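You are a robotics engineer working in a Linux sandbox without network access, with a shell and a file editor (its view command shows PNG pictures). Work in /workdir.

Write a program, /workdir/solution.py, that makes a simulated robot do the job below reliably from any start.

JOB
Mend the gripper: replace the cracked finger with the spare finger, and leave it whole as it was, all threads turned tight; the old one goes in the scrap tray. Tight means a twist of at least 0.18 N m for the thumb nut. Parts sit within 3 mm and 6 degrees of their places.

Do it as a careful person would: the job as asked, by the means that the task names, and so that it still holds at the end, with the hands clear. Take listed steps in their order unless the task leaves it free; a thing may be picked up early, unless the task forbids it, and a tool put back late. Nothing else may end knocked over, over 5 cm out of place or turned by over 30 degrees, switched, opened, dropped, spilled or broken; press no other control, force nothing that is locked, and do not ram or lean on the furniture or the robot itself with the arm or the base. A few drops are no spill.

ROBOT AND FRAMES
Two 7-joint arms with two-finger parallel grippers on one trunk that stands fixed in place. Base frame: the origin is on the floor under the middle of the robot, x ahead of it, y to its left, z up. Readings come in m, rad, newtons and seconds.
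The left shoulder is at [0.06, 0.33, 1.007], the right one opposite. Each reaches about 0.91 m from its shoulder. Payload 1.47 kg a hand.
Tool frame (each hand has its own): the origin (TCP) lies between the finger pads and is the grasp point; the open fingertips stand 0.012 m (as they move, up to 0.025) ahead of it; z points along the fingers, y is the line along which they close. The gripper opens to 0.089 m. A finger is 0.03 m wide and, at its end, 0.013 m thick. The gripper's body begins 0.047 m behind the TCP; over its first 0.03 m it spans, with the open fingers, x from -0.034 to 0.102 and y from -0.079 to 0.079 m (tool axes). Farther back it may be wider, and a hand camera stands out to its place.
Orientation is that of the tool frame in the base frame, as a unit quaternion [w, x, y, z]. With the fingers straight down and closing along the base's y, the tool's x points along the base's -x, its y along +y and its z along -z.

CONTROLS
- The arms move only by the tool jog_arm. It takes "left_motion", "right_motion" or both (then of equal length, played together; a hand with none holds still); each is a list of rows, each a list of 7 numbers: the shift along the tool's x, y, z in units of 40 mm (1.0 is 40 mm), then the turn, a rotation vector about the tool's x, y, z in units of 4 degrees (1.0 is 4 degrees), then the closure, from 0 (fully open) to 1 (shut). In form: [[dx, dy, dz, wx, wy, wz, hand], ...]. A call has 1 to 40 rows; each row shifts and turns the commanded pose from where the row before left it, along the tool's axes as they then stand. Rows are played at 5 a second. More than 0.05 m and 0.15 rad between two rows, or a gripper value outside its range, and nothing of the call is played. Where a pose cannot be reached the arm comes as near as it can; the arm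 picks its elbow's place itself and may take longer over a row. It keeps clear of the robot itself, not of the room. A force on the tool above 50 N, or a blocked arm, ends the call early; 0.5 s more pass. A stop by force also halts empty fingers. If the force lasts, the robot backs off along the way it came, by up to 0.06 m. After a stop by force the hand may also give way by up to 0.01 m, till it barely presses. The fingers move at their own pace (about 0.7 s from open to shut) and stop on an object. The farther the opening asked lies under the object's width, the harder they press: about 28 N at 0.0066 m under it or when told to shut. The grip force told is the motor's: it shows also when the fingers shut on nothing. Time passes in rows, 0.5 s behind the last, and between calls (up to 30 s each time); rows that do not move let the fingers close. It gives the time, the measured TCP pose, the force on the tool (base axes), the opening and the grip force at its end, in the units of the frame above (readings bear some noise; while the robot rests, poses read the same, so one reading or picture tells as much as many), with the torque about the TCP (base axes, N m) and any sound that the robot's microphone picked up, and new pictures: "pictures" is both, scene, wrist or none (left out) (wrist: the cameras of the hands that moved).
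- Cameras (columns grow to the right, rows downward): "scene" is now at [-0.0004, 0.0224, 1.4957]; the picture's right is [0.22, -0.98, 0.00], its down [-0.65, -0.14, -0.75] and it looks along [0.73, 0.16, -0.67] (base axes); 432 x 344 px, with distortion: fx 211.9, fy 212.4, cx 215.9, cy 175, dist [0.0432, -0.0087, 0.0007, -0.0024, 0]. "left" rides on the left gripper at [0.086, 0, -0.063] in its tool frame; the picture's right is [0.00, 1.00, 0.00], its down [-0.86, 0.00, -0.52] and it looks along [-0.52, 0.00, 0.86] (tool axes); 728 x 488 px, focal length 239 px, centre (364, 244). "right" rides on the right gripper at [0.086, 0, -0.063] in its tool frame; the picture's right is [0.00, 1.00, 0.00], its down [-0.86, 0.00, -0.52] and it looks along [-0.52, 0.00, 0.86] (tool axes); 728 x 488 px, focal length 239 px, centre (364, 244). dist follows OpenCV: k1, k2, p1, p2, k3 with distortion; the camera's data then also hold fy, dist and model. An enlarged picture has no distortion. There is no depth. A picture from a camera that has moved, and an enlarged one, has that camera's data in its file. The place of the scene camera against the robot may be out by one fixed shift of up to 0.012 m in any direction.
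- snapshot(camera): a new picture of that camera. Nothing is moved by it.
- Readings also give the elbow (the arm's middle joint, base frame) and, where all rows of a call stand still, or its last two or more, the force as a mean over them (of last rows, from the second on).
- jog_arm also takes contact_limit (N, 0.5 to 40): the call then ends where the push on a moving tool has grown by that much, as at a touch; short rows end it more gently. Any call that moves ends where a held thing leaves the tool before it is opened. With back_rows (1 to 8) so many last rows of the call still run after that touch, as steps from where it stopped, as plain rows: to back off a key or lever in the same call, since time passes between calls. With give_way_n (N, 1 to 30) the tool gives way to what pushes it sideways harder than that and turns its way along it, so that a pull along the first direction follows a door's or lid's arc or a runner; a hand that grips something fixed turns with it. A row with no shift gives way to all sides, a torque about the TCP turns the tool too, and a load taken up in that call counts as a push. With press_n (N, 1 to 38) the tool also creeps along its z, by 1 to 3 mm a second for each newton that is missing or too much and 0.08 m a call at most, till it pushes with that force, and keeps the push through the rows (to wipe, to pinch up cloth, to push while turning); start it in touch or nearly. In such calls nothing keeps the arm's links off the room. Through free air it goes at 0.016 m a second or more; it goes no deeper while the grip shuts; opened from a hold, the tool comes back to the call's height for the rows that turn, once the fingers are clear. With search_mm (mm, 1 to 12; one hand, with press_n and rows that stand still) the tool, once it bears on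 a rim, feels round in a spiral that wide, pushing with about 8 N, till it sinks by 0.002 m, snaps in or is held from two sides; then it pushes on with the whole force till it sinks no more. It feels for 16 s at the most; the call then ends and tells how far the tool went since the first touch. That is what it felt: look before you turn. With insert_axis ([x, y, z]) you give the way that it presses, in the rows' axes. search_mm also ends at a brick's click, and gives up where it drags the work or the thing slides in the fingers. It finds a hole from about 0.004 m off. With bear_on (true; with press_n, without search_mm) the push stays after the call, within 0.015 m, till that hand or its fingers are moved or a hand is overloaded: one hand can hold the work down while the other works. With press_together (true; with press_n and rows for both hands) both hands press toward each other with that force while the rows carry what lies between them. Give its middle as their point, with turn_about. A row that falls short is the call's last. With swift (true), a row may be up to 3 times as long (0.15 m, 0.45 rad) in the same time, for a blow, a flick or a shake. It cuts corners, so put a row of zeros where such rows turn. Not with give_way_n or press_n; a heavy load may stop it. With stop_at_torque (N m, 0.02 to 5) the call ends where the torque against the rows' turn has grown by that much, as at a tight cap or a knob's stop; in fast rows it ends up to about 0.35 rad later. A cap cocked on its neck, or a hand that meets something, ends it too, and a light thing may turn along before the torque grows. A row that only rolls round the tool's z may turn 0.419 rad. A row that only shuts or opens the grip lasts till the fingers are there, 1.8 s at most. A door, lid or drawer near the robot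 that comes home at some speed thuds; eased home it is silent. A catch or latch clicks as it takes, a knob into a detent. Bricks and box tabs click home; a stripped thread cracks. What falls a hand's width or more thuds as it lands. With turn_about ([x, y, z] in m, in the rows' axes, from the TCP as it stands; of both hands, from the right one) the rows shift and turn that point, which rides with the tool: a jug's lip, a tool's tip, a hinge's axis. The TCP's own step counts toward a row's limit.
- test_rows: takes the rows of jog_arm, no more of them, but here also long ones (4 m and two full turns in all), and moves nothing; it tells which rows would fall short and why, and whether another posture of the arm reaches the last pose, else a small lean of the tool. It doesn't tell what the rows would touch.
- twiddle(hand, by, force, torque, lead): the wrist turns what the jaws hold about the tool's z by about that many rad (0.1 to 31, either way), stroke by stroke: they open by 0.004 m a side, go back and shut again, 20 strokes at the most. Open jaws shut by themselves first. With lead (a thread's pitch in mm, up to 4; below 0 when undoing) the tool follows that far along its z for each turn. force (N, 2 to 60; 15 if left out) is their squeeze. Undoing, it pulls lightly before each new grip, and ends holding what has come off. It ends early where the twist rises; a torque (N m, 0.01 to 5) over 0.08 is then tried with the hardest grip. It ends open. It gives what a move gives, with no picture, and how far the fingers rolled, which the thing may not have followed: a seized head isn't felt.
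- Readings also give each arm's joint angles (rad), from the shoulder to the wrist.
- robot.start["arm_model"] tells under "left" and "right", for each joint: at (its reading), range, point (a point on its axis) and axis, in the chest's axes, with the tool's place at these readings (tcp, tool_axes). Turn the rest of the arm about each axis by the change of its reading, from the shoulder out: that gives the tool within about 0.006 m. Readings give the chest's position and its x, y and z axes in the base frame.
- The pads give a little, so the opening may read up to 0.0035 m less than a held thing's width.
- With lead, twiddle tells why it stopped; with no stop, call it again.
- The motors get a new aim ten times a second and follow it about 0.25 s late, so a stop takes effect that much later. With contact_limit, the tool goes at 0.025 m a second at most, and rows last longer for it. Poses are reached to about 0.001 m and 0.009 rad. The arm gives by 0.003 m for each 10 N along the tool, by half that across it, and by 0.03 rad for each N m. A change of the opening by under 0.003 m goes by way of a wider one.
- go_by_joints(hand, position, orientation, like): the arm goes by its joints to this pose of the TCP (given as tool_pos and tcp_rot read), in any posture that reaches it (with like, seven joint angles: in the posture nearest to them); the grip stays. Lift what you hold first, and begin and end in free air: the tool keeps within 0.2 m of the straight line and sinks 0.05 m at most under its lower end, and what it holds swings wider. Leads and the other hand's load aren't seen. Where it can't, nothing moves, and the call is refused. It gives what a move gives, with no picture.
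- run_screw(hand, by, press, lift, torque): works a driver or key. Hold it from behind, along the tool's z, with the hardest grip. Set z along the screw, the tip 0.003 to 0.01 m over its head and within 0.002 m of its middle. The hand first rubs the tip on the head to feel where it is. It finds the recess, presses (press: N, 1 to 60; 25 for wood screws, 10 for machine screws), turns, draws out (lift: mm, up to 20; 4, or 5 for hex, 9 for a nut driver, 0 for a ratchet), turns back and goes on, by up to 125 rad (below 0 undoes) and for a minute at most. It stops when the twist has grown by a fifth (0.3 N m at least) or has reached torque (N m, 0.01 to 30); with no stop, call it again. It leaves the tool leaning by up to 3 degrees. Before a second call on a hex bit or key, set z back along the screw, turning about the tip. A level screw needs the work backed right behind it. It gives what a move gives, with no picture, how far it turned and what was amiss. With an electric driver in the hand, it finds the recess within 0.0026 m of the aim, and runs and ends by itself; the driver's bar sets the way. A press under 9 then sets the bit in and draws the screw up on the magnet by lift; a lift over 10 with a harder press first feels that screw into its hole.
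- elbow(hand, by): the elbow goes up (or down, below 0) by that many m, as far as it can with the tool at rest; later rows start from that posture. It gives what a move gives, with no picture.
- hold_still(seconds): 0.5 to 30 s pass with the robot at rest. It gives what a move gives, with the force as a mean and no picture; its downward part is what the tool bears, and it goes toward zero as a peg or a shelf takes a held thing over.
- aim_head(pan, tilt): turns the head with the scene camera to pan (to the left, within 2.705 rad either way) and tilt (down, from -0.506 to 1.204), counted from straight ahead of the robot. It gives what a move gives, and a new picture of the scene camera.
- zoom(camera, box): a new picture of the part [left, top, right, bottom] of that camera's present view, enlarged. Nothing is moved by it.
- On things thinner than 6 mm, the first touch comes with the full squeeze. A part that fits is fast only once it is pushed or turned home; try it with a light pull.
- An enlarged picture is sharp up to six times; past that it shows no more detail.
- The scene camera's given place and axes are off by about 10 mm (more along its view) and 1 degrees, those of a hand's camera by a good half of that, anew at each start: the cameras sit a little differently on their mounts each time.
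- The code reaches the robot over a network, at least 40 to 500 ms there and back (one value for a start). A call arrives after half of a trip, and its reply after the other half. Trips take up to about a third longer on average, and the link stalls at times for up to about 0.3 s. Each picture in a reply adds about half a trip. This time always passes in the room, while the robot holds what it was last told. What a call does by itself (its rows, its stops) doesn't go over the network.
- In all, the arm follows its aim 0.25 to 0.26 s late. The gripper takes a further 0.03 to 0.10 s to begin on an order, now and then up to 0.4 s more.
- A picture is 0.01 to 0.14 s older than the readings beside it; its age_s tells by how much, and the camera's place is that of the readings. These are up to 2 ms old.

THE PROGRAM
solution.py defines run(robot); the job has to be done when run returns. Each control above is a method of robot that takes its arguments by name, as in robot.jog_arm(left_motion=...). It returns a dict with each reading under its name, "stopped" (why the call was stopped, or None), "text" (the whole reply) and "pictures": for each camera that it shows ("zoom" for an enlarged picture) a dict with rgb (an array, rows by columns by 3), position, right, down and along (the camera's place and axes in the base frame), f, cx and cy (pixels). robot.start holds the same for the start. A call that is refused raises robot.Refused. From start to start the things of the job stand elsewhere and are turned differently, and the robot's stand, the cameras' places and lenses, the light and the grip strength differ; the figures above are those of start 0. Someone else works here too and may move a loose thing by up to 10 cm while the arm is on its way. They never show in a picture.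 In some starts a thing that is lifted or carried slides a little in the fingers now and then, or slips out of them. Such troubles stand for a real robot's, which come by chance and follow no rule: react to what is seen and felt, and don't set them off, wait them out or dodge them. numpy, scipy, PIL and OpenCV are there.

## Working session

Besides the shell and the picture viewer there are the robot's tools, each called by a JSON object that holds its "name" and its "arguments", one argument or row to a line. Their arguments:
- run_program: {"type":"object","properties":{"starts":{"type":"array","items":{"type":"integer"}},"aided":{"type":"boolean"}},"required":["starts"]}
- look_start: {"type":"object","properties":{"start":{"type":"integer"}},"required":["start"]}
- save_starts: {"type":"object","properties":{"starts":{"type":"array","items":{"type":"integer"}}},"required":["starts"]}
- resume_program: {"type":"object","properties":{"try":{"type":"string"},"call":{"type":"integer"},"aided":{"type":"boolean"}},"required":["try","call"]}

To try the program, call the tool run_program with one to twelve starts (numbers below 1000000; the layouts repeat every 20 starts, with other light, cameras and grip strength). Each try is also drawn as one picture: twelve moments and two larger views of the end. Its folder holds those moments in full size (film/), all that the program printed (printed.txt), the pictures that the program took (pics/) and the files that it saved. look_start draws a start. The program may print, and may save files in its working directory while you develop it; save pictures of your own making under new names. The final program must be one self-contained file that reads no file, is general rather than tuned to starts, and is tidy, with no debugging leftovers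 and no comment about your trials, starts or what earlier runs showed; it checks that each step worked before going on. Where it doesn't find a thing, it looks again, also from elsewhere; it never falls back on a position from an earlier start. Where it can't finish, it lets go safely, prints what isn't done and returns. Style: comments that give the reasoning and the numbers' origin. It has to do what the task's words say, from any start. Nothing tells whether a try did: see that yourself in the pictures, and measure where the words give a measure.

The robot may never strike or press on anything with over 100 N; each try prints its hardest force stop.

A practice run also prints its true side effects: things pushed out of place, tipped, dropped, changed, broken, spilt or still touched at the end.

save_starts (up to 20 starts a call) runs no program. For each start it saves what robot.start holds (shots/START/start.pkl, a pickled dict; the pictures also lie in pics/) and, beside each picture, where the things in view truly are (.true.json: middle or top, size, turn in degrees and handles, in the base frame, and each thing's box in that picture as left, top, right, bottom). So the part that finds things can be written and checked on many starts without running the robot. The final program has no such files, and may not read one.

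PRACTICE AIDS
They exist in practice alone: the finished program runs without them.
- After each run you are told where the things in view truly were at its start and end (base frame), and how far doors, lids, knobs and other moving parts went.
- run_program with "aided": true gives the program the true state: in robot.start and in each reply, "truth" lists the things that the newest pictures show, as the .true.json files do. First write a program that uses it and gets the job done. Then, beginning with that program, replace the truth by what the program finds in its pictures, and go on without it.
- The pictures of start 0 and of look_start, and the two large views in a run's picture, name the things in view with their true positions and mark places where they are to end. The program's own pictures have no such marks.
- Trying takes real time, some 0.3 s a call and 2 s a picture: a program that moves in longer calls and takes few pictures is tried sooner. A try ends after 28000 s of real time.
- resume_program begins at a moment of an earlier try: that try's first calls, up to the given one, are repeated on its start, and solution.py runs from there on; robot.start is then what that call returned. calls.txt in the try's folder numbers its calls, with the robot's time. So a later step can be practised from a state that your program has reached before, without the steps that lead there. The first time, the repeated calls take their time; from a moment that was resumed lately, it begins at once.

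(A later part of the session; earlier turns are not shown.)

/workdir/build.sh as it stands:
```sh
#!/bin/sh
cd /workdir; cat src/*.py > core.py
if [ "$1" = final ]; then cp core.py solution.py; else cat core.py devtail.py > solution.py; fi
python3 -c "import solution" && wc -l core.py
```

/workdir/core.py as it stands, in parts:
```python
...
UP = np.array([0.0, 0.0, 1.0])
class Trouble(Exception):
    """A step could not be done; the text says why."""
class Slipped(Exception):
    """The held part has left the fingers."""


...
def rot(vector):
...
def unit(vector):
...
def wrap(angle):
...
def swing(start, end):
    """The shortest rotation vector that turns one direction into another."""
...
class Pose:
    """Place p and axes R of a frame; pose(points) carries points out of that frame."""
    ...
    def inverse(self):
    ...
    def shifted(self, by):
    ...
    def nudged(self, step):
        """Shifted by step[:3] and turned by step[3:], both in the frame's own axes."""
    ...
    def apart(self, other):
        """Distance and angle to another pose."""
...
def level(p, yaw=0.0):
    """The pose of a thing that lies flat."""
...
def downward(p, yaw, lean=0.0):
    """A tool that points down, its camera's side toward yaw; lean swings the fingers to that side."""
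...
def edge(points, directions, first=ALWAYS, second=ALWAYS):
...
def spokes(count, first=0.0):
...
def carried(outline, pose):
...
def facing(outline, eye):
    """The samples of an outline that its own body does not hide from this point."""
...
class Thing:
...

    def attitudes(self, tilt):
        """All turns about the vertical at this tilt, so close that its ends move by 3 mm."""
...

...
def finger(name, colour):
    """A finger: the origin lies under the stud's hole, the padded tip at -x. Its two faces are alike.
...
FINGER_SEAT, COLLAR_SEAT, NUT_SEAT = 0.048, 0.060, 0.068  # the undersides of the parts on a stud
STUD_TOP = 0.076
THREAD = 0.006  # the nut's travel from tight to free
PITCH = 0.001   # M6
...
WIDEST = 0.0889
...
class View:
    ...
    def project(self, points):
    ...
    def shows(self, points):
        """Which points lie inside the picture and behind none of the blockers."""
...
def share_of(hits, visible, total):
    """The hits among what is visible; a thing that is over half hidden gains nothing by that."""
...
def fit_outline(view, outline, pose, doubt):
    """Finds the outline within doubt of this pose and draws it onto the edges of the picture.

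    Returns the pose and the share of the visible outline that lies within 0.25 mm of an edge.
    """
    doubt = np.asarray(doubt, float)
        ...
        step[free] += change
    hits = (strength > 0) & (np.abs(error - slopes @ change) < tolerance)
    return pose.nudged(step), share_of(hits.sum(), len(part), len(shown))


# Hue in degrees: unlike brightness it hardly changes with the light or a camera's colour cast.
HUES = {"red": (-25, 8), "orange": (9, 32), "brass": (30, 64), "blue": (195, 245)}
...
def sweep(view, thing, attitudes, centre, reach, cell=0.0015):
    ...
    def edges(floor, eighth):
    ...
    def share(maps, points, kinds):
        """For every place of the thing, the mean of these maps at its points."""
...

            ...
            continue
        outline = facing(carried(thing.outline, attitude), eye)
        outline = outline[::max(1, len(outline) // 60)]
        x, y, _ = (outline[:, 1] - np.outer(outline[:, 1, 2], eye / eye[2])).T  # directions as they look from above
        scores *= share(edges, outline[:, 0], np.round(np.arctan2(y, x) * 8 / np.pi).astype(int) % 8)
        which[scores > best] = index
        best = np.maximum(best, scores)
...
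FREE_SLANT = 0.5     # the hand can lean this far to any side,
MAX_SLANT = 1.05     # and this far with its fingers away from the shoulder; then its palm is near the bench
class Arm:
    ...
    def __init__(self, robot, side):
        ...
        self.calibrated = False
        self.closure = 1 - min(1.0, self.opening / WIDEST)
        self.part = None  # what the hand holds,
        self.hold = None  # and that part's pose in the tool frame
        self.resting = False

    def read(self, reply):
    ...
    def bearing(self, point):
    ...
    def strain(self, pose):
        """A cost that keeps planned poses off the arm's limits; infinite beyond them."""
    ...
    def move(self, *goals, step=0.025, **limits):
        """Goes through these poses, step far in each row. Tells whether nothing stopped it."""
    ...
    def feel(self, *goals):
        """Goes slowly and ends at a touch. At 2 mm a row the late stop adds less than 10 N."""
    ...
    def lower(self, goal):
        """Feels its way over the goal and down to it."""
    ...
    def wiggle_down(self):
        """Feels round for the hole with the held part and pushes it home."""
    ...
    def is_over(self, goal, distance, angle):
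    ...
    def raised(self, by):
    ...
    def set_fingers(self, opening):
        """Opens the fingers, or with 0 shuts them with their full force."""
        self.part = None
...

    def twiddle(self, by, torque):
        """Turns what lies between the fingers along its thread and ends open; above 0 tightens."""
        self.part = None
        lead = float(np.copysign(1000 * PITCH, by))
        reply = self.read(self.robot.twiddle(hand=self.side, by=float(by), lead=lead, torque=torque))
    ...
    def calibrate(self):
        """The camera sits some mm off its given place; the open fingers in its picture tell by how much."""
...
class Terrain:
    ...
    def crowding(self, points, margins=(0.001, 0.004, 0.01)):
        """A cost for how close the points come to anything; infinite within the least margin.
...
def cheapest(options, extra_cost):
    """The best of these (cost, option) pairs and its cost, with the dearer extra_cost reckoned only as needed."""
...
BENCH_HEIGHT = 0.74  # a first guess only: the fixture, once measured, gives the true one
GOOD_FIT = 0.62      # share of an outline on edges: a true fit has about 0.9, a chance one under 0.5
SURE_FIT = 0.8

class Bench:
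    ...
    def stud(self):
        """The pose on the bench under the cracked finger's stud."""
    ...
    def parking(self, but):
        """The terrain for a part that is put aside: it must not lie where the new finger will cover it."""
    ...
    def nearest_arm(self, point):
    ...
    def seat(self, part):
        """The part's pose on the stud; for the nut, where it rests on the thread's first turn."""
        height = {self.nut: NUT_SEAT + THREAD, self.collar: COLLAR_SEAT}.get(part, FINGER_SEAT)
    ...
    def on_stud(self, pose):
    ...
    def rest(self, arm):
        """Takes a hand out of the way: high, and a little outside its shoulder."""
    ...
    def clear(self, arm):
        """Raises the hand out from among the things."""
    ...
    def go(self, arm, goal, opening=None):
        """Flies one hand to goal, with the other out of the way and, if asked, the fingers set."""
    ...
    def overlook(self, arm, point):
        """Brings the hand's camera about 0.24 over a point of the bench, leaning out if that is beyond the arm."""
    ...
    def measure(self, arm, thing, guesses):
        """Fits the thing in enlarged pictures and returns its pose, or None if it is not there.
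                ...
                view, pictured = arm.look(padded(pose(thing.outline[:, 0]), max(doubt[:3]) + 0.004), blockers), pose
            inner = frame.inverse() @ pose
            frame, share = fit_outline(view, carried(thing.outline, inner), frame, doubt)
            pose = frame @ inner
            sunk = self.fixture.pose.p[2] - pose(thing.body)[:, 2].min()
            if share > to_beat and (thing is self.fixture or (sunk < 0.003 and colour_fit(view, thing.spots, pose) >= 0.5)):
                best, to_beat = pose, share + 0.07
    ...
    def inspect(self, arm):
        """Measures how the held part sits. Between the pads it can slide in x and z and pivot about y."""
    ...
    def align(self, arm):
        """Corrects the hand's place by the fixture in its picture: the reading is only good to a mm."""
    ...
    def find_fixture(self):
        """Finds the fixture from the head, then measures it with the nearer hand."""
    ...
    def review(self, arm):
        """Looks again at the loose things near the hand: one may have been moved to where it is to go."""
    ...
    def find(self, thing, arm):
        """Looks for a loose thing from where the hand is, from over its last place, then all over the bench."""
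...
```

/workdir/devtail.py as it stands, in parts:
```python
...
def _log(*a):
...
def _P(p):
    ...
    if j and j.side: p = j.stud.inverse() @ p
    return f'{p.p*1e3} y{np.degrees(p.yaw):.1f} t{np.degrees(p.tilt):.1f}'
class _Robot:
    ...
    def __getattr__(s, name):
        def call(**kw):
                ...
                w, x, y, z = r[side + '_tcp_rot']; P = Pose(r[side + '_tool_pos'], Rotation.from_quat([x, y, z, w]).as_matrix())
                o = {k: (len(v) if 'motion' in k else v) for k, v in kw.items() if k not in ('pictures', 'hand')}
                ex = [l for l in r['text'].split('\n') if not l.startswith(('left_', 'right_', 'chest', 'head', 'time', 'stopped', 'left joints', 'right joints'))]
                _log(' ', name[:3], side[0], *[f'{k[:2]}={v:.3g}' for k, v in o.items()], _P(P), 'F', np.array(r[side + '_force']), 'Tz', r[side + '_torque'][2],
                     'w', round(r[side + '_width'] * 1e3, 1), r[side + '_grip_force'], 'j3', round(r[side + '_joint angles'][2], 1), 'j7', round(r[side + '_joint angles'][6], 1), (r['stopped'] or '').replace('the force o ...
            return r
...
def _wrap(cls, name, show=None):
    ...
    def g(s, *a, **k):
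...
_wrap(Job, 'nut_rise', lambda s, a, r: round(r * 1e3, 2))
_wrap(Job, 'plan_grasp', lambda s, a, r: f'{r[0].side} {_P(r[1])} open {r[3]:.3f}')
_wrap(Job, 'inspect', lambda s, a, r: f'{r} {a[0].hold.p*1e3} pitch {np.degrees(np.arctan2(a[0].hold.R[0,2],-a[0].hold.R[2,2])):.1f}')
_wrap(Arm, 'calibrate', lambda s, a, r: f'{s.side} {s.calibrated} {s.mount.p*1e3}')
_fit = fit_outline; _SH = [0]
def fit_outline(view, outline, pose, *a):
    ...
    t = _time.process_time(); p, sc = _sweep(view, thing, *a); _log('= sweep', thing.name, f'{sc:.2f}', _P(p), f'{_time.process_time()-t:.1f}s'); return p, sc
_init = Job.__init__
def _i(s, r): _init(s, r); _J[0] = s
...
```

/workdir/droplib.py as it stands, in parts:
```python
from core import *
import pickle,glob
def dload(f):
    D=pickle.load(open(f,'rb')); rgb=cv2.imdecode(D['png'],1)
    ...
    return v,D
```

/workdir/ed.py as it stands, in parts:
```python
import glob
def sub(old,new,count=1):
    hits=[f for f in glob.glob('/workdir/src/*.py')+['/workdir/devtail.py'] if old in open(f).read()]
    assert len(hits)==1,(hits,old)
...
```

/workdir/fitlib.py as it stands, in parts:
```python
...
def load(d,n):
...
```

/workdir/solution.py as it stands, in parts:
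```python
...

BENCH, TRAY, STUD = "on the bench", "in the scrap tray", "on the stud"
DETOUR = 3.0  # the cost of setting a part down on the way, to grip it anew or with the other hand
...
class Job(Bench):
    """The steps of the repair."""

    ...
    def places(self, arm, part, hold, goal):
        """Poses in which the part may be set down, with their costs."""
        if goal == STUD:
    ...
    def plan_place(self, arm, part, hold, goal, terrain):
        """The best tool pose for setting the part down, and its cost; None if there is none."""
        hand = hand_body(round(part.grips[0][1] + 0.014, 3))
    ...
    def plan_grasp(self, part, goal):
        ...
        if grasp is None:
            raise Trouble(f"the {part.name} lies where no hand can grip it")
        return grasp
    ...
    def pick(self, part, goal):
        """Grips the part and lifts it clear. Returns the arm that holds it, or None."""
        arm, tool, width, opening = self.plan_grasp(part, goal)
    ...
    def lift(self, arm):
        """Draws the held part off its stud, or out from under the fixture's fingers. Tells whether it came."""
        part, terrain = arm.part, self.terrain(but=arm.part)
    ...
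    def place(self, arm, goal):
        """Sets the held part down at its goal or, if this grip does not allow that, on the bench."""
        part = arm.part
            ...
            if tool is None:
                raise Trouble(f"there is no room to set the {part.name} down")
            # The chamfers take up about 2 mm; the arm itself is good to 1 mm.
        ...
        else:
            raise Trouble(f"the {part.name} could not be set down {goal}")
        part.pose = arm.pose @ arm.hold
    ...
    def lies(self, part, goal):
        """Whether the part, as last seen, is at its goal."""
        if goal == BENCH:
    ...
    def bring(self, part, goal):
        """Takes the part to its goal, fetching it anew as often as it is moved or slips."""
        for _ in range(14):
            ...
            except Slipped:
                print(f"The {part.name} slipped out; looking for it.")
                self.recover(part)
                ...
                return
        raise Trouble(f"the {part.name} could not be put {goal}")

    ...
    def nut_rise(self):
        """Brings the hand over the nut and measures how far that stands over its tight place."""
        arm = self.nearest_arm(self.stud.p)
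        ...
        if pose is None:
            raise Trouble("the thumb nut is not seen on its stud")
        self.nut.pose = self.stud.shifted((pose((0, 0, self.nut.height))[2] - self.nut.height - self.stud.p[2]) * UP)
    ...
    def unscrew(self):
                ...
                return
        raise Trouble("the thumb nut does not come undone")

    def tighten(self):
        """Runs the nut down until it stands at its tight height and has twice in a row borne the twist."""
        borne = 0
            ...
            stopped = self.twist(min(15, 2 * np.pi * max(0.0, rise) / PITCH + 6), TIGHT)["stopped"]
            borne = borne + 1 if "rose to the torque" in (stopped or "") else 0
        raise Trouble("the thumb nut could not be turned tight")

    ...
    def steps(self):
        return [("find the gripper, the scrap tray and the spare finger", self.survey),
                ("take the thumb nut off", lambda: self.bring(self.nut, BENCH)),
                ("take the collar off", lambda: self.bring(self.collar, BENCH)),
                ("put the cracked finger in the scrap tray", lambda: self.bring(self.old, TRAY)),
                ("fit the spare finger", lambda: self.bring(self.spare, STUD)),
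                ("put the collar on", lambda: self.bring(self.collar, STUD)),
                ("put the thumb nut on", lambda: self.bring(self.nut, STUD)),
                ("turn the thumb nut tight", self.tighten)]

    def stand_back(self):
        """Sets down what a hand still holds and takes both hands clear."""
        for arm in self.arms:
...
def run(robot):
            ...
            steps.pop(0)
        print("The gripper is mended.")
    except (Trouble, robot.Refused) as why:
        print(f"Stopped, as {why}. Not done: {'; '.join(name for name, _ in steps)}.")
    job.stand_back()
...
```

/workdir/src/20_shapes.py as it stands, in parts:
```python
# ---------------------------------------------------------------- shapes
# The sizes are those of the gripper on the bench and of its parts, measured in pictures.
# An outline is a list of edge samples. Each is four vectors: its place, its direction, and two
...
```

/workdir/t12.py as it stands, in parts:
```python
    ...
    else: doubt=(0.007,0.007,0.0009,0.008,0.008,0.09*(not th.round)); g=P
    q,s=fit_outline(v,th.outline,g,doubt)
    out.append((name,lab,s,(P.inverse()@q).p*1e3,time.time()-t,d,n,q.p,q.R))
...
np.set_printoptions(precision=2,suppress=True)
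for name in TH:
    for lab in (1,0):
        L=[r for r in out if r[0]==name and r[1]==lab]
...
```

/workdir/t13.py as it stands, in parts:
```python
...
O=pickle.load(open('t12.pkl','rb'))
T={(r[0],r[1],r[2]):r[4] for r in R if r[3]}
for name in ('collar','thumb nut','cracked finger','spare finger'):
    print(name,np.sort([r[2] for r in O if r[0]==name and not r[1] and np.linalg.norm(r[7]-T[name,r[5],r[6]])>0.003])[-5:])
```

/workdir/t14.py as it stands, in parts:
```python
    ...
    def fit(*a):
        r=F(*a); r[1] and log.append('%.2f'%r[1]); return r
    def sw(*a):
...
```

```bash
cd /workdir && python3 - <<'EOF'
from ed import sub
sub('''    hits = (strength > 0) & (np.abs(error - slopes @ change) < tolerance)
    return pose.nudged(step), share_of(hits.sum(), len(part), len(shown))
''','''    hits = (strength > 0) & (np.abs(error - slopes @ change) < tolerance)
    weights = (normals @ spokes(16)[:8, :2].T) ** 2 + 0.1
    worst = (hits @ weights / weights.sum(axis=0)).min()
    return pose.nudged(step), share_of(worst * len(part), len(part), len(shown))
''')
sub('''    Returns the pose and the share of the visible outline that lies within 0.25 mm of an edge.
''','''    Returns the pose and the share of the visible outline that lies within 0.25 mm of an edge. It is
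    taken in the direction that fits worst, as any two parallel edges would fit most of a finger.
''')
sub('''        scores *= share(edges, outline[:, 0], np.round(np.arctan2(y, x) * 8 / np.pi).astype(int) % 8)
''','''        eighths = np.round(np.arctan2(y, x) * 8 / np.pi).astype(int) % 8
        lengthwise = np.abs(np.cos(np.arctan2(y, x) - attitude.yaw)) > 0.8
        for group in (lengthwise, ~lengthwise):
            scores *= np.sqrt(share(edges, outline[group, 0], eighths[group]))
''')
s=open('t12.py').read().replace("for name in TH:\n    for lab","T={(r[0],r[1],r[2]):r[4] for r in R if r[3]}\nout=[r for r in out if r[1] or np.linalg.norm(r[7]-T[r[0],r[5],r[6]])>0.003]\nfor name in TH:\n    for lab")
open('t12.py','w').write(s)
s=open('t14.py').read().replace("log.append('%.2f'%r[1]); return r","log.append('%.2f'%r[1]); r[1]>0.7 and log.append('z%.0f'%(1e3*(r[0](a[1][:,0])[:,2].min()-0.74))); return r")
open('t14.py','w').write(s)
EOF
cat src/[1-6]* > core.py; python3 t14.py & python3 t12.py > /tmp/o; wait; cat /tmp/o
```

```text
43/collar (array([0.5, 0.8, 0.4]), 0) | s0.33/1 0.71 z0 0.56 s0.28/154 | s0.30/56 0.09 s0.30/220 | s0.22/63 0.02 s0.21/97 | s0.23/113 s0.23/78 2.2s
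43/cracked False | s0.24/104 s0.22/171 | s0.27/165 s0.26/169 | s0.30/93 s0.30/93 | s0.33/99 s0.30/96 5.2s
43/spare False | s0.28/0 0.53 0.88 z-2 s0.13/19 | s0.30/5 0.24 0.27 s0.15/36 | s0.26/137 s0.19/142 | s0.22/131 s0.17/136 6.6s
43/thumb (array([1.3, 0.5, 0.2]), 156) | s0.17/3 0.24 0.32 s0.04/23 | s0.20/2 0.25 0.87 z1 1.5s
45/cracked (array([-0.6, -0.5, -0.5]), 0) | s0.32/1 0.82 z3 1.9s
45/spare (array([-1. ,  1.1, -0.4]), 0) | s0.32/1 0.79 z-1 0.56 s0.23/20 0.27 0.29 | s0.31/6 0.19 0.45 s0.21/12 0.17 0.12 | s0.11/127 s0.08/130 | s0.11/126 s0.09/156 6.5s
45/thumb (array([ 0.1, -0.2, -0.9]), 180) | s0.31/2 0.39 0.44 s0.04/303 | s0.29/1 0.87 z-1 1.2s
47/collar (array([-0.9, -0.2, -1.2]), 90) | s0.24/1 0.17 0.22 s0.17/239 | s0.24/327 s0.23/1 0.76 z-1 0.79 z-0 | s0.16/428 s0.15/443 | s0.19/399 s0.18/435 2.5s
47/cracked (array([ 0.2,  0.5, -1.3]), 0) | s0.42/0 0.80 z3 0.78 z2 s0.30/121 | s0.39/8 0.19 0.18 s0.38/121 | s0.31/125 s0.30/120 | s0.32/128 s0.31/129 6.3s
47/spare (array([ 0.6, -1. , -0.4]), 0) | s0.30/2 0.86 z-1 1.6s
47/thumb (array([ 0.4, -0.4, -0.8]), 180) | s0.29/1 0.40 0.55 s0.04/21 | s0.25/0 0.85 z-1 1.4s
49/collar (array([-0.7, -0.3, -0.4]), 0) | s0.30/1 0.65 0.68 s0.22/73 | s0.26/52 0.15 0.24 s0.26/90 | s0.26/40 0.03 0.37 s0.23/116 | s0.23/81 s0.23/108 2.3s
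49/cracked (array([ 0.7,  0.6, -0.2]), 0) | s0.40/1 0.81 z-0 1.6s
49/spare (array([-0.5,  0.9, -0.2]), 0) | s0.29/1 0.68 0.71 z-1 s0.14/18 | s0.30/10 0.34 0.57 s0.15/10 | s0.30/259 s0.15/249 | s0.20/251 s0.14/238 4.3s
49/thumb (array([ 0.1, -0.4, -0.7]), 180) | s0.27/2 0.35 0.46 s0.04/21 | s0.27/0 0.79 z-1 0.58 s0.03/19 | s0.21/10 0.29 0.38 s0.19/9 0.29 0.36 | s0.26/3 0.35 0.52 s0.10/17 | s0.25/21 0.19 0.33 s0.10/145 | s0.25/21 0.16 0.33 s0.09/148 | s0.22/17 0.19 0.33 s0.11/143 | s0.25/19 0.10 0.39 s0.10/145 6.9s
collar 1 50 [0.82 0.88 0.92 0.98 1.  ] [0.05 0.02 0.04] [0.51 0.2  0.48] 0.05
collar 0 69 [0.   0.   0.2  0.41 0.44] 0.04
thumb nut 1 55 [0.72 0.76 0.98 1.   1.  ] [0.03 0.01 0.01] [0.17 0.03 0.13] 0.06
thumb nut 0 74 [0.   0.   0.14 0.26 0.32] 0.05
cracked finger 1 38 [0.57 0.74 0.89 0.99 1.  ] [-0.17 -0.   -0.18] [0.28 0.04 0.38] 0.09
cracked finger 0 68 [0.03 0.05 0.13 0.35 0.42] 0.06
spare finger 1 54 [0.59 0.68 0.84 0.98 1.  ] [-0.08 -0.06 -0.13] [0.41 0.5  0.81] 0.09
spare finger 0 86 [0.03 0.04 0.13 0.34 0.68] 0.07
gripper 1 55 [0.81 0.87 0.91 0.96 0.97] [-0.    0.   -0.01] [0.02 0.03 0.01] 0.12
```

```bash
cd /workdir && python3 - <<'EOF'
from ed import sub
sub('''    def attitudes(self, tilt):''','''    def edges(self, pose):
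        """Its outline at this pose, less the edges along the ground: they drown in its shadow."""
        outline = carried(self.outline, pose)
        return outline[outline[:, 0, 2] > pose(self.body)[:, 2].min() + 0.0015]

    def attitudes(self, tilt):''')
sub("outline = facing(carried(thing.outline, attitude), eye)","outline = facing(thing.edges(attitude), eye)")
sub('''            inner = frame.inverse() @ pose
            frame, share = fit_outline(view, carried(thing.outline, inner), frame, doubt)
            pose = frame @ inner
''','''            fitted, share = fit_outline(view, carried(thing.edges(pose), frame.inverse()), frame, doubt)
            pose = fitted @ frame.inverse() @ pose
''')
sub("sunk < 0.003","sunk < 0.005")
sub("GOOD_FIT = 0.62      # share of an outline on edges: a true fit has about 0.9, a chance one under 0.5\nSURE_FIT = 0.8","GOOD_FIT = 0.58      # share of an outline on edges: a true fit has about 0.9, a chance one under 0.45\nSURE_FIT = 0.72")
s=open('t12.py').read().replace("fit_outline(v,th.outline,g,doubt)","fit_outline(v,carried(th.edges(g),g.inverse()),g,doubt)")
open('t12.py','w').write(s)
EOF
cat src/[1-6]* > core.py; python3 t14.py & python3 t12.py > /tmp/o; wait; cat /tmp/o
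```

```text
43/collar (array([0.5, 0.8, 0.3]), 0) | s0.34/2 0.79 z3 0.3s
43/cracked False | s0.24/187 s0.22/171 | s0.27/165 s0.27/169 | s0.29/51 0.42 0.46 s0.26/88 | s0.34/99 s0.30/96 4.9s
43/spare (array([-0.4, -0.9, -1.6]), 6) | s0.28/0 0.50 0.88 z0 2.1s
43/thumb (array([ 0.6,  0.2, -1.4]), 157) | s0.17/3 0.24 0.32 s0.04/23 | s0.18/1 0.26 0.86 z1 1.2s
45/cracked (array([-0.6, -0.5, -0.5]), 0) | s0.31/1 0.90 z6 1.7s
45/spare (array([-1. ,  1.1, -0.4]), 0) | s0.31/1 0.86 z2 1.6s
45/thumb (array([ 0.1, -0.2, -0.9]), 180) | s0.31/2 0.39 0.44 s0.04/303 | s0.29/1 0.95 z1 1.1s
47/collar (array([-0.9, -0.2, -1.2]), 90) | s0.22/4 0.20 0.19 s0.18/239 | s0.24/327 s0.23/1 0.73 z1 1.9s
47/cracked (array([ 0.2,  0.5, -1.3]), 0) | s0.41/0 0.84 z5 1.7s
47/spare (array([ 0.6, -1. , -0.4]), 0) | s0.30/2 0.87 z2 2.0s
47/thumb (array([ 0.4, -0.4, -0.8]), 180) | s0.29/1 0.40 0.55 s0.04/21 | s0.25/0 0.86 z1 1.2s
49/collar (array([-0.8, -0.2, -0.3]), 0) | s0.32/0 0.92 z3 0.3s
49/cracked (array([ 0.7,  0.6, -0.3]), 0) | s0.38/2 0.81 z2 2.1s
49/spare (array([-0.5,  0.9, -0.3]), 0) | s0.28/1 0.82 z2 1.7s
49/thumb (array([ 0.2, -0.4, -0.7]), 180) | s0.27/2 0.35 0.46 s0.04/21 | s0.28/0 0.83 z1 1.1s
collar 1 50 [0.76 0.86 0.98 1.   1.  ] [-0.24  0.02 -0.21] [0.37 0.15 0.36] 0.04
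collar 0 68 [0.   0.   0.21 0.42 0.5 ] 0.04
thumb nut 1 55 [0.72 0.76 0.98 1.   1.  ] [0.03 0.01 0.01] [0.17 0.03 0.13] 0.05
thumb nut 0 74 [0.   0.   0.14 0.26 0.32] 0.04
cracked finger 1 38 [0.57 0.75 0.88 1.   1.  ] [-0.13  0.   -0.14] [0.27 0.04 0.37] 0.1
cracked finger 0 68 [0.03 0.06 0.14 0.35 0.48] 0.06
spare finger 1 54 [0.68 0.73 0.85 0.97 1.  ] [-0.06 -0.14 -0.12] [0.35 0.6  0.79] 0.11
spare finger 0 88 [0.02 0.05 0.14 0.34 0.69] 0.07
gripper 1 55 [0.81 0.87 0.91 0.96 0.97] [-0.    0.   -0.01] [0.02 0.03 0.01] 0.16
```

```bash
cd /workdir && cat > t16.py <<'EOF'
from fitlib import *
from mont import mont
np.set_printoptions(precision=1,suppress=True)
O=pickle.load(open('t12.pkl','rb')); R=pickle.load(open('t10.pkl','rb')); T={(r[0],r[1],r[2]):r[4] for r in R if r[3]}
TH={'collar':collar(),'thumb nut':thumb_nut(),'cracked finger':finger('c','grey'),'spare finger':finger('s','orange')}
S=[r for r in O if r[0]=='spare finger' and r[1]]; S.sort(key=lambda r:-np.linalg.norm(r[3]))
L=S[:2]+[max((r for r in O if r[0]=='spare finger' and not r[1] and np.linalg.norm(r[7]-T[r[0],r[5],r[6]])>0.003),key=lambda r:r[2])]
for nm in ('thumb nut','cracked finger'): L+=[min((r for r in O if r[0]==nm and r[1]),key=lambda r:r[2])]
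L+=[max((r for r in O if r[0]=='collar' and r[1]),key=lambda r:np.linalg.norm(r[3]))]
ims=[]
for r in L:
    z,_,_=load(r[5],r[6]); P=Pose(r[7],r[8]); im=z.rgb.astype(np.uint8)[...,::-1].copy(); o=facing(TH[r[0]].edges(P),z.camera.p)
    for q,s in zip(z.project(o[:,0]),z.shows(o[:,0])): cv2.circle(im,(int(q[0]),int(q[1])),2,(0,255,0) if s else (255,0,255),-1)
    cv2.putText(im,f'{r[5][5:]} {r[6]} {r[2]:.2f} {r[3]}',(5,25),0,0.8,(0,255,255),2); ims.append(im)
mont('v/m.png',ims,3,0.62)
EOF
python3 t16.py
```

```text
(no output)
```

View /workdir/v/m.png

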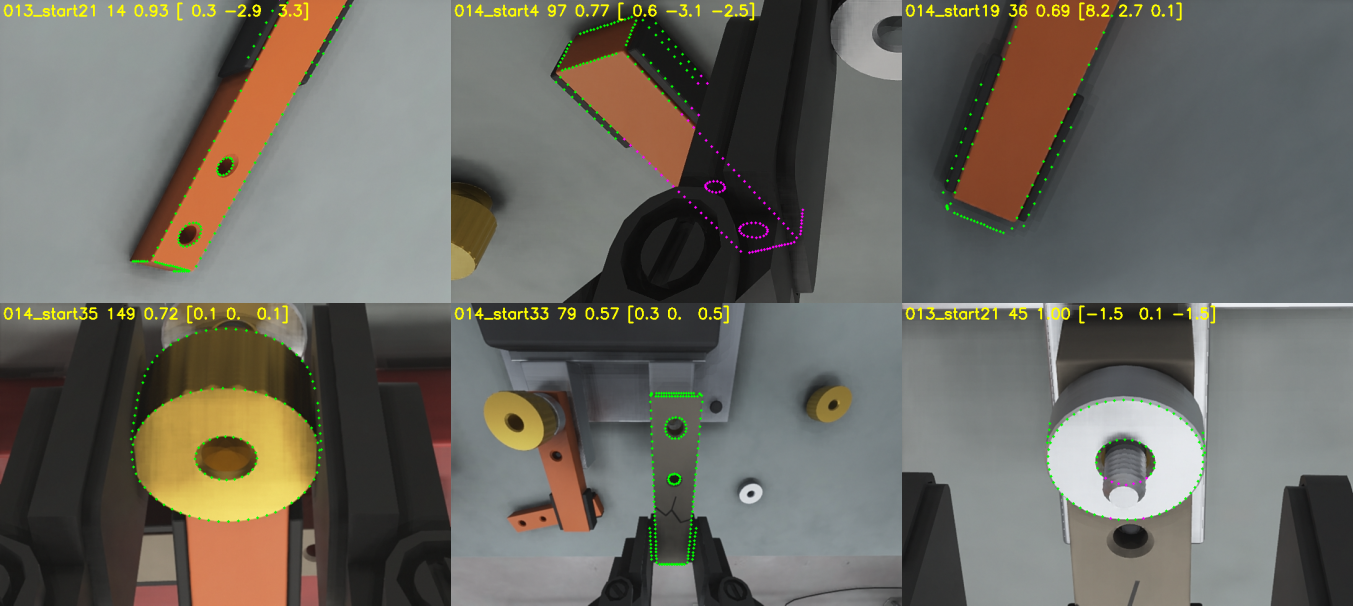

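```bash
cd /workdir && cat > src/70_job.py <<'EOF'


# ---------------------------------------------------------------- the job

# Where a part may be taken. ASIDE is met anywhere below the fixture, BENCH only upright and in the open.
ASIDE, BENCH, TRAY, STUD = "aside", "on the bench", "in the scrap tray", "on the stud"
DETOUR = 3.0  # the cost of setting a part down on the way, to grip it anew or with the other hand
TIGHT = 0.28  # N m: half as much again as the 0.18 asked for


def held_as(part, tool):
    """The part's pose in the tool frame. A ring's spin cannot be seen, so it is counted from the hand."""
    hold = tool.inverse() @ part.pose
    return hold.nudged((0, 0, 0, 0, 0, part.round * np.arctan2(hold.R[1, 0], -hold.R[1, 1])))


def righted(part, hold):
    """How a part held like this is best set down: a cost, and its pose over a point of the bench.

    If the hand cannot lean far enough to bring it upright, it is let go as near to that as may be.
    It then tips onto its next face, and the next grip takes it further.
    """
    turn, options = swing(-UP, hold.R[:, 2]), []
    for slant in np.minimum(np.linalg.norm(turn), np.linspace(MAX_SLANT, FREE_SLANT, 4)):
        pose = part.lying(rot(swing(hold.R.T @ rot(slant * unit(turn)) @ -UP, UP)))
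        drop = max(0.0, 0.001 - (pose @ hold.inverse())(hand_body(0.03))[:, 2].min())
        options.append((6 * pose.tilt + 120 * drop, pose.shifted(drop * UP)))
    return min(options, key=lambda option: option[0])


class Job(Bench):
    """The steps of the repair."""

    # -- planning

    def pinches(self, arm, part):
        """Where the part may be pinched: (cost, a frame there with y along the closing line, the width)."""
        _, y, z = part.pose.R.T
        flat = abs(z[2]) > 0.8
        for rank, (point, width) in enumerate(part.grips):
            if part.round and flat:
                lines = [np.cross(z, rot((arm.bearing(part.pose.p) + turn) * UP)[:, 0]) for turn in np.arange(-2, 2.1, 0.4)]
            elif part.round:
                lines = [np.cross(z, UP), np.cross(UP, z)]
            else:
                lines, width = ((y, -y), width) if flat else ((z, -z), part.height)
            for closing in map(unit, lines):
                ahead = unit(np.cross(closing, UP))
                yield 0.6 * rank, Pose(part.pose(point), np.column_stack([ahead, closing, np.cross(ahead, closing)])), width

    def grasps(self, arm, part):
        """Ways to grip the part: (cost, (arm, tool pose, the part's width))."""
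        body = part.pose(part.body)
        for cost, pinch, width in self.pinches(arm, part):
            underside = body[np.linalg.norm(body - pinch.p, axis=1) < 0.02, 2].min()
            corners = np.array([(x, y, 0) for x in (-0.015, 0.015) for y in (-width / 2, width / 2)])
            for lean, aside in itertools.product((0, 0.2, -0.2, 0.4, -0.4), (0, 0.005, -0.005, 0.01, -0.01)):
                # The fingertips pass the pinch point by 0.01, or till their corner is 0.002 over the part's underside.
                tips = pinch @ downward(np.zeros(3), 0, lean) @ Pose((aside, 0, 0))
                depth = min(0.01, (tips(corners)[:, 2].min() - underside - 0.002) / np.cos(tips.slant))
                if depth > 0.005 * abs(np.sin(part.pose.tilt)) - 0.002:
                    tool = tips @ Pose((0, 0, depth - tip_reach(width)))
                    total = cost + 3 * abs(lean) + 40 * abs(aside) + 100 * max(0.0, 0.004 - depth)
                    total += arm.strain(tool.shifted(0.025 * UP)) + 0.3 * min(1.0, sum(arm.pose.apart(tool)))
                    if part.round and self.on_stud(part.pose):
                        total += abs(wrap(tool.yaw - self.stud.yaw))
                    yield total, (arm, tool, width)

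    def places(self, part, hold, goal):
        """Poses in which the part may be set down, with their costs."""
        if goal == STUD:
            # Held far from its hole, a finger would pivot between the pads instead of sliding on.
            if abs(hold.inverse()((0, 0, 0.02))[0]) < 0.045:
                for turn in (0, 0.4, -0.4, np.pi) if part.round else (0,):
                    yield min(abs(turn), 0.5), self.seat(part).nudged((0, 0, 0, 0, 0, turn))
        elif goal == TRAY:
            turns = np.add.outer((0, np.pi), (0, 0.25, -0.25, 0.5, -0.5)).ravel()
            for x, y, turn in itertools.product((0, 0.012, -0.012), (0, 0.012, -0.012, 0.024, -0.024), turns):
                middle = self.tray.pose.nudged((x, y, 0.004, 0, 0, turn))
                yield 10 * np.hypot(x, y) + 0.3 * abs(np.sin(turn)), middle @ part.lying(np.eye(3))
        else:
            # Beside or before the fixture, near by, and handy for the arm that takes the part on.
            taker = self.nearest_arm(self.tray.pose.p if part is self.old else self.stud.p)
            _, attitude = righted(part, hold)
            turns = np.arange(-2, 2.1, 0.4) if part.round else np.arange(-np.pi, np.pi, np.pi / 8)
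            for x, y in itertools.product(np.arange(-0.1, 0.061, 0.02), np.arange(-0.3, 0.301, 0.02)):
                point = self.fixture.pose((x, y, 0))
                cost = 3 * np.linalg.norm((point - part.pose(part.middle))[:2]) + 4 * max(0.0, -0.05 - x)
                for turn in turns:
                    yaw = taker.bearing(point) + turn
                    onward = taker.strain(downward(point + 0.06 * UP, yaw - turn * part.round))
                    yield cost + onward, level(point, yaw) @ attitude

    def plan_place(self, arm, part, hold, goal, terrain):
        """The best tool pose for setting the part down, and its cost; None if there is none."""
        hand = hand_body(round(part.grips[0][1] + 0.014, 3))
        to_tool = hold.inverse()

        def extra_cost(place):
            tool = place @ to_tool
            cost = arm.strain(tool.shifted(0.025 * UP))
            if goal in (STUD, TRAY):
                cost += tool.slant if tool.slant < FREE_SLANT else np.inf
            if goal != STUD and cost < np.inf:
                cost += terrain.crowding(place(part.body), (0.004, 0.008, 0.014) if goal == TRAY else (0.02, 0.03, 0.045))
            return cost + terrain.crowding(tool(hand[hand[:, 2] < 0.015] if goal == STUD else hand)) if cost < np.inf else cost

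        place, cost = cheapest(self.places(part, hold, goal), extra_cost)
        return place and place @ to_tool, cost

    def plan_grasp(self, part, goal):
        """The grip that best serves to take the part to its goal: arm, tool pose, width and opening."""
        terrain = self.terrain(but=part)

        def room(tool, width):
            """The fingers' opening, wide if there is room for that, and what it costs."""
            options = [(0.0, width + 0.016), (0.5, width + 0.007)]
            return cheapest(options, lambda opening: terrain.crowding(tool(hand_body(round(opening, 3)))))

        def extra_cost(grasp):
            arm, tool, width = grasp
            cost, hold = room(tool, width)[1], held_as(part, tool)
            if cost < np.inf and part.pose.tilt > FREE_SLANT:
                cost += righted(part, hold)[0]
            elif cost < np.inf and goal in (STUD, TRAY):
                cost += min(DETOUR, self.plan_place(arm, part, hold, goal, terrain)[1])
            return cost

        arms = [self.nearest_arm(self.stud.p)] if part.round and self.on_stud(part.pose) else self.arms
        grasp, _ = cheapest([option for arm in arms for option in self.grasps(arm, part)], extra_cost)
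        if grasp is None:
            raise Trouble(f"the {part.name} lies where no hand can grip it")
        return *grasp, room(*grasp[1:])[0]

    # -- picking and placing

    def pick(self, part, goal):
        """Grips the part and lifts it clear. Returns the arm that holds it, or None."""
        arm, tool, width, opening = self.plan_grasp(part, goal)
        grip = part.pose.inverse() @ tool
        if not arm.calibrated:
            self.overlook(arm, tool.p)
        self.go(arm, tool.shifted(0.015 * UP), opening)
        if self.on_stud(part.pose):
            self.align(arm)
        self.find(part, arm)
        tool = part.pose @ grip
        if not arm.is_over(tool, 0.005, 0.12):  # it has been moved: plan anew
            return None

        start = arm.pose
        if not arm.lower(tool):
            if arm.pose.p[2] - tool.p[2] > 0.004:  # it came down on something
                arm.move(arm.raised(start.p[2] - arm.pose.p[2]))
                return None
            arm.move(arm.raised(0.0015))
            tool = arm.pose
        if arm.grip(part, held_as(part, tool), width):
            if self.lift(arm):
                return arm
            arm.feel(tool)
        arm.set_fingers(opening)
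        self.clear(arm)
        return None

    def lift(self, arm):
        """Draws the held part off its stud, or out from under the fixture's fingers. Tells whether it came."""
        part, terrain = arm.part, self.terrain(but=arm.part)
        body = part.pose(part.body)
        if self.on_stud(part.pose):
            return arm.feel(arm.raised(self.stud.p[2] + STUD_TOP + 0.004 - body[:, 2].min()))
        if terrain.depth(body, 0.004) > 0.035:
            both = np.vstack([body, arm.pose(hand_body(round(arm.opening, 3)))]) + 0.003 * UP
            shifts = [(far, self.stud.R @ way * far) for far in (0.01, 0.02, 0.03, 0.045, 0.07) for way in spokes(8)]
            shift, _ = cheapest(shifts, lambda shift: terrain.crowding(both + shift, (0.006,)))
            if shift is not None:
                arm.feel(arm.raised(0.003), arm.raised(0.003).shifted(shift))
        return arm.feel(arm.raised(0.008))

    def place(self, arm, goal):
        """Sets the held part down at its goal or, if this grip does not allow that, on the bench."""
        part = arm.part
        for attempt in range(10):
            if not self.inspect(arm) and goal == STUD:
                goal = BENCH
            if goal in (STUD, TRAY):
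                tool, cost = self.plan_place(arm, part, arm.hold, goal, self.terrain(but=part))
                goal = goal if cost < DETOUR else BENCH
            if goal in (ASIDE, BENCH):
                tool, _ = self.plan_place(arm, part, arm.hold, goal, self.parking(but=part))
            if tool is None:
                raise Trouble(f"there is no room to set the {part.name} down")
            # The chamfers take up about 2 mm; the arm itself is good to 1 mm.
            if attempt and arm.is_over(tool, *((0.0012, 0.025) if goal == STUD else (0.01, 0.15))):
                if self.set_down(arm, tool, goal):
                    break
                self.lift(arm)
                continue
            self.go(arm, tool)
            if goal == STUD:
                self.align(arm)
            elif goal == TRAY:
                self.find(self.tray, arm)
            else:
                self.review(arm)
        else:
            raise Trouble(f"the {part.name} could not be set down {goal}")
        part.pose = arm.pose @ arm.hold
        arm.set_fingers(arm.opening + 0.014)
        self.clear(arm)
        if goal == STUD:
            self.align(arm)
        self.find(part, arm)

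    def set_down(self, arm, tool, goal):
        """Lowers the held part to this tool pose. Tells whether it got there."""
        height = (tool @ arm.hold).p[2]

        def gap():
            if goal == STUD:
                self.align(arm)
                self.inspect(arm)
            return (arm.pose @ arm.hold).p[2] - height

        arm.lower(tool.shifted(-0.002 * (goal == STUD) * UP))
        left = gap()
        if goal == STUD and arm.part is self.spare and 0.004 < left < 0.012:  # on the dowel, which leaves less play
            arm.wiggle_down()
            left = gap()
        return left < 0.004

    def lies(self, part, goal):
        """Whether the part, as last seen, is at its goal."""
        body = part.pose(part.body)
        if goal == ASIDE:
            return body[:, 2].min() - self.stud.p[2] < 0.02
        if goal == BENCH:
            return part.pose.tilt < 0.1 and self.parking(but=part).crowding(body, (0.01,)) == 0
        if goal == TRAY:
            return np.all(np.abs(self.tray.pose.inverse()(body)) < (0.074, 0.054, 0.028))
        # Until it is clamped, a finger tips forward by 5 degrees and its hole stands 0.003 high.
        offset = self.seat(part).inverse() @ part.pose
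        return (self.on_stud(part.pose) and offset.p[2] < 0.0045 and offset.tilt < 0.14
                and (part.round or abs(offset.yaw) < 0.06))

    def bring(self, part, goal):
        """Takes the part to its goal, fetching it anew as often as it is moved or slips."""
        for _ in range(16):
            if self.lies(part, goal):
                return
            try:
                arm = self.unscrew() if part is self.nut and self.on_stud(part.pose) else self.pick(part, goal)
                if arm:
                    self.place(arm, goal)
            except Slipped as slip:
                print(f"The {part.name} slipped out; looking for it.")
                self.recover(part, *slip.args)
        raise Trouble(f"the {part.name} could not be put {goal}")

    def recover(self, part, arm):
        part.pose = arm.pose @ arm.hold
        if self.on_stud(part.pose):
            part.pose = self.seat(part)
        self.clear(arm)
        arm.set_fingers(0.06)
        self.find(part, arm)

    # -- the thread

    def nut_rise(self, arm):
        """Brings the hand over the nut and measures how far that stands over its tight place."""
        self.go(arm, downward(self.nut.pose((0, 0, 0.045)), self.stud.yaw), 0.042)
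        guess = self.stud.shifted((NUT_SEAT + THREAD / 2) * UP)
        for _ in range(3):
            self.align(arm)
            pose = self.measure(arm, self.nut, [(guess, guess, (0.0004, 0.0004, 0.007, 0.02, 0.02, 0))])
            if pose:
                rise = pose((0, 0, self.nut.height))[2] - self.nut.height - self.stud.p[2] - NUT_SEAT
                self.nut.pose = self.stud.shifted((NUT_SEAT + rise) * UP)
                return rise
            arm.move(arm.raised(0.01))
        raise Trouble("the thumb nut is not seen on its stud")

    def straddle_nut(self, arm):
        """Lowers the fingers over the nut's whole height, so that it cannot work out of them."""
        tool = downward(self.nut.pose((0, 0, tip_reach(0.026))), self.stud.yaw)
        arm.lower(tool)
        return held_as(self.nut, tool)

    def unscrew(self):
        """Undoes the nut, measuring its height every few turns. Returns the arm that holds it free."""
        arm = self.nearest_arm(self.stud.p)
        for _ in range(10):
            left = THREAD - self.nut_rise(arm)
            hold = self.straddle_nut(arm)
            if left > 0.0005:
                arm.twiddle(-min(15, 2 * np.pi * left / PITCH), 0.5)
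                if arm.opening > 0.03:  # else it has come off and is still held
                    continue
            # The thread's last turn only lets go of a nut that is drawn up while it is turned.
            if arm.grip(self.nut, hold, 0.026):
                for turn in (-0.7, -0.7, -0.7, 0):
                    if self.lift(arm):
                        return arm
                    arm.move(arm.pose.nudged((0, 0, -0.0008, 0, 0, turn)))
            arm.set_fingers(0.042)
        raise Trouble("the thumb nut does not come undone")

    def tighten(self):
        """Runs the nut down until it stands at its tight height and has twice in a row borne the twist."""
        arm, borne = self.nearest_arm(self.stud.p), 0
        for _ in range(10):
            rise = self.nut_rise(arm)
            if borne >= 2 and rise < 0.0006:
                return
            self.straddle_nut(arm)
            stopped = arm.twiddle(min(15, 2 * np.pi * max(0.0, rise) / PITCH + 6), TIGHT)
            borne = borne + 1 if "rose to the torque" in stopped else 0
        raise Trouble("the thumb nut could not be turned tight")

    # -- all of it

    def survey(self):
        self.find_fixture()
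        for thing in (self.tray, self.spare):
            self.find(thing, next(arm for arm in self.arms if not arm.resting))

    def fit_spare(self):
        """Nut and collar, if they fell under the old finger, are fetched out before the new one covers them."""
        self.bring(self.nut, BENCH)
        self.bring(self.collar, BENCH)
        self.bring(self.spare, STUD)

    def steps(self):
        return [("find the gripper, the scrap tray and the spare finger", self.survey),
                ("take the thumb nut off", lambda: self.bring(self.nut, ASIDE)),
                ("take the collar off", lambda: self.bring(self.collar, ASIDE)),
                ("put the cracked finger in the scrap tray", lambda: self.bring(self.old, TRAY)),
                ("fit the spare finger", self.fit_spare),
                ("put the collar on", lambda: self.bring(self.collar, STUD)),
                ("put the thumb nut on", lambda: self.bring(self.nut, STUD)),
                ("turn the thumb nut tight", self.tighten)]

    def stand_back(self):
        """Sets down what a hand still holds and takes both hands clear."""
        for arm in self.arms:
            for step in ([lambda: self.place(arm, BENCH)] if arm.part else []) + [lambda: self.rest(arm)]:
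                try:
                    step()
                except (Trouble, Slipped, self.robot.Refused) as why:
                    print(f"The {arm.side} hand could not stand back as planned: {why}")


def run(robot):
    job = Job(robot)
    for arm in job.arms:
        arm.calibrate()
    steps = job.steps()
    try:
        while steps:
            steps[0][1]()
            steps.pop(0)
        print("The gripper is mended.")
    except (Trouble, robot.Refused) as why:
        print(f"Stopped, as {why}. Not done: {'; '.join(name for name, _ in steps)}.")
    job.stand_back()
EOF
python3 - <<'EOF'
from ed import sub
sub('''            self.part = None
            raise Slipped
''','''            self.part = None
            raise Slipped(self)
''')
sub('''    """The held part has left the fingers."""''','''    """The held part has left the fingers of this arm."""''')
sub('''    def twiddle(self, by, torque):
        """Turns what lies between the fingers along its thread and ends open; above 0 tightens."""
        self.part = None
''','''    def grip(self, part, hold, width):
        """Shuts the fingers. Tells whether they stopped on something as wide as the part; the pads give a little."""
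        self.set_fingers(0)
        if abs(self.opening - width + 0.001) < 0.004:
            self.part, self.hold = part, hold
        return self.part is not None

    def twiddle(self, by, torque):
        """Turns what lies between the fingers along its thread; above 0 tightens. Returns why it stopped."""
''')
sub('''        self.closure = 1 - min(1.0, self.opening / WIDEST)
        return reply
''','''        self.closure = 1 - min(1.0, self.opening / WIDEST)
        return reply["stopped"] or ""
''')
sub('''        """Opens the fingers, or with 0 shuts them with their full force."""''','''        """Opens the fingers, or with 0 shuts them with their full force."""''')
s=open('devtail.py').read()
a=s.index('_fit = fit_outline'); b=s.index('_init = Job.__init__')
s=s[:a]+'''_fit = fit_outline; _SH = []; _K = [0, 0]
import pickle as _pk
def fit_outline(view, outline, pose, doubt):
    p, sh = _fit(view, outline, pose, doubt); _SH.append(f'{sh:.2f}')
    _K[:] = [_N[0], _K[1] + 1 if _K[0] == _N[0] else 0]; tag = f'fit{_N[0]:03d}' + ('', 'b', 'c', 'd', 'e')[min(_K[1], 4)]
    im = view.rgb.astype(np.uint8)[..., ::-1].copy(); pts = facing(carried(outline, p), view.camera.p)[:, 0]
    for q, ok in zip(view.project(pts), view.shows(pts)):
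        if abs(q).max() < 5000: cv2.circle(im, (int(q[0] * 4 - 2), int(q[1] * 4 - 2)), 5, (0, 255, 0) if ok else (255, 0, 255), -1, shift=2)
    cv2.putText(im, f'{sh:.2f}', (660, 20), 0, 0.6, (0, 0, 255), 2)
    cv2.imwrite(tag + '.jpg', im, [1, 80])
    _pk.dump(dict(cam=(view.camera.p, view.camera.R), f=view.f, c=view.centre, blockers=[(q.p, q.R, b) for q, b in view.blockers], guess=(pose.p, pose.R),
                  outline=outline.astype(np.float32), z=_Z[0], doubt=doubt), open(tag + '.pkl', 'wb'))
    return p, sh
def _shown(s, a, r):
    t = ' '.join(_SH[-14:]); del _SH[:]; return f'{t} {_P(r)}'
_wrap(Bench, 'measure', _shown)
_wrap(Bench, 'spot_tray', _shown)
_sweep = sweep
def sweep(view, thing, *a):
    for p, sc in _sweep(view, thing, *a):
        _SH.append(f's{sc:.2f}'); yield p, sc
'''+s[b:]
s=s.replace("open {r[3]:.3f}')","open {r[3]:.3f}')\n_wrap(Arm, 'wiggle_down')")
s=s.replace("t{np.degrees(p.tilt):.1f}'","t{np.degrees(p.tilt):.1f}'").replace("if 'motion' in k else v) for k, v in kw.items() if k not in ('pictures', 'hand')}","if 'motion' in k else v) for k, v in kw.items() if k not in ('pictures', 'hand', 'insert_axis')}")
s=s.replace("_log(' ', name[:3], side[0], *[f'{k[:2]}={v:.3g}' for k, v in o.items()], _P(P), 'F', np.array(r[side + '_force']), 'Tz', r[side + '_torque'][2],\n                     'w', round(r[side + '_width'] * 1e3, 1), r[side + '_grip_force'], 'j3', round(r[side + '_joint angles'][2], 1), 'j7', round(r[side + '_joint angles'][6], 1),",
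 "_log(' ', name[:3], side[0], *[f'{k[:2]}={v:.3g}' for k, v in o.items()], _P(P), 'F', np.round(r[side + '_force']).astype(int),\n                     'w', round(r[side + '_width'] * 1e3, 1),")
open('devtail.py','w').write(s)
EOF
./build.sh; grep -n "'F'" devtail.py | cut -c1-200
```

```text
1450 core.py
29:                _log(' ', name[:3], side[0], *[f'{k[:2]}={v:.3g}' for k, v in o.items()], _P(P), 'F', np.round(r[side + '_force']).astype(int),
```

{"name": "run_program", "arguments": {
  "starts": [7,10]
}}

```text
start 7: the program ran to its end; ended at 404 s after 135 calls; force stops 0; side effects: none; picture: runs/023_start7/film.png
truly, at the start (base frame, m): orange finger middle [0.62, 0.036, 0.794], turned -90.0 degrees; clamp collar middle [0.657, 0.036, 0.804], turned -90.0 degrees; spare finger middle [0.616, -0.16, 0.746], turned -157.0 degrees; clamp collar middle [0.657, -0.036, 0.804], turned -90.0 degrees; thumb nut middle [0.657, 0.036, 0.817], turned -90.0 degrees; thumb nut middle [0.657, -0.036, 0.817], turned -90.0 degrees; cracked finger middle [0.621, -0.036, 0.794], turned -90.0 degrees; scrap tray top [0.572, 0.096, 0.744], turned 169.0 degrees; scrap tray middle [0.572, 0.096, 0.754], turned -11.0 degrees
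truly, at the end (base frame, m): orange finger middle [0.62, 0.036, 0.794], turned -90.0 degrees; clamp collar middle [0.657, 0.036, 0.804], turned -90.0 degrees; spare finger middle [0.616, -0.16, 0.746], turned -157.0 degrees; clamp collar middle [0.717, -0.22, 0.744], turned -141.0 degrees; thumb nut middle [0.657, 0.036, 0.817], turned -90.0 degrees; thumb nut middle [0.718, -0.139, 0.749], turned -65.0 degrees; cracked finger middle [0.555, -0.16, 0.746], turned -157.0 degrees; scrap tray top [0.572, 0.096, 0.744], turned 169.0 degrees
Stopped, as the cracked finger could not be set down in the scrap tray. Not done: put the cracked finger in the scrap tray; fit the spare finger; put the collar on; put the thumb nut on; turn the thumb nut tight.

start 10: the program ran to its end; ended at 616 s after 323 calls; force stops 0; side effects: none; picture: runs/023_start10/film.png
truly, at the start (base frame, m): orange finger middle [0.621, 0.036, 0.794], turned -90.0 degrees; clamp collar middle [0.657, 0.036, 0.804], turned -90.0 degrees; spare finger middle [0.596, -0.26, 0.746], turned -83.0 degrees; clamp collar middle [0.657, -0.036, 0.804], turned -90.0 degrees; thumb nut middle [0.657, 0.036, 0.817], turned -90.0 degrees; thumb nut middle [0.657, -0.036, 0.817], turned -90.0 degrees; cracked finger middle [0.621, -0.036, 0.794], turned -90.0 degrees; scrap tray top [0.66, 0.24, 0.744], turned 90.0 degrees
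truly, at the end (base frame, m): orange finger middle [0.62, 0.036, 0.794], turned -90.0 degrees; clamp collar middle [0.657, 0.036, 0.804], turned -90.0 degrees; spare finger middle [0.596, -0.26, 0.746], turned -83.0 degrees; clamp collar middle [0.577, -0.119, 0.744], turned -95.0 degrees; thumb nut middle [0.657, 0.036, 0.817], turned -90.0 degrees; thumb nut middle [0.659, -0.14, 0.749], turned -147.0 degrees; cracked finger middle [0.661, 0.242, 0.75], turned -90.0 degrees; scrap tray top [0.66, 0.24, 0.744], turned 90.0 degrees; scrap tray middle [0.66, 0.24, 0.754], turned -90.0 degrees
Stopped, as the spare finger could not be put on the stud. Not done: fit the spare finger; put the collar on; put the thumb nut on; turn the thumb nut tight.
```

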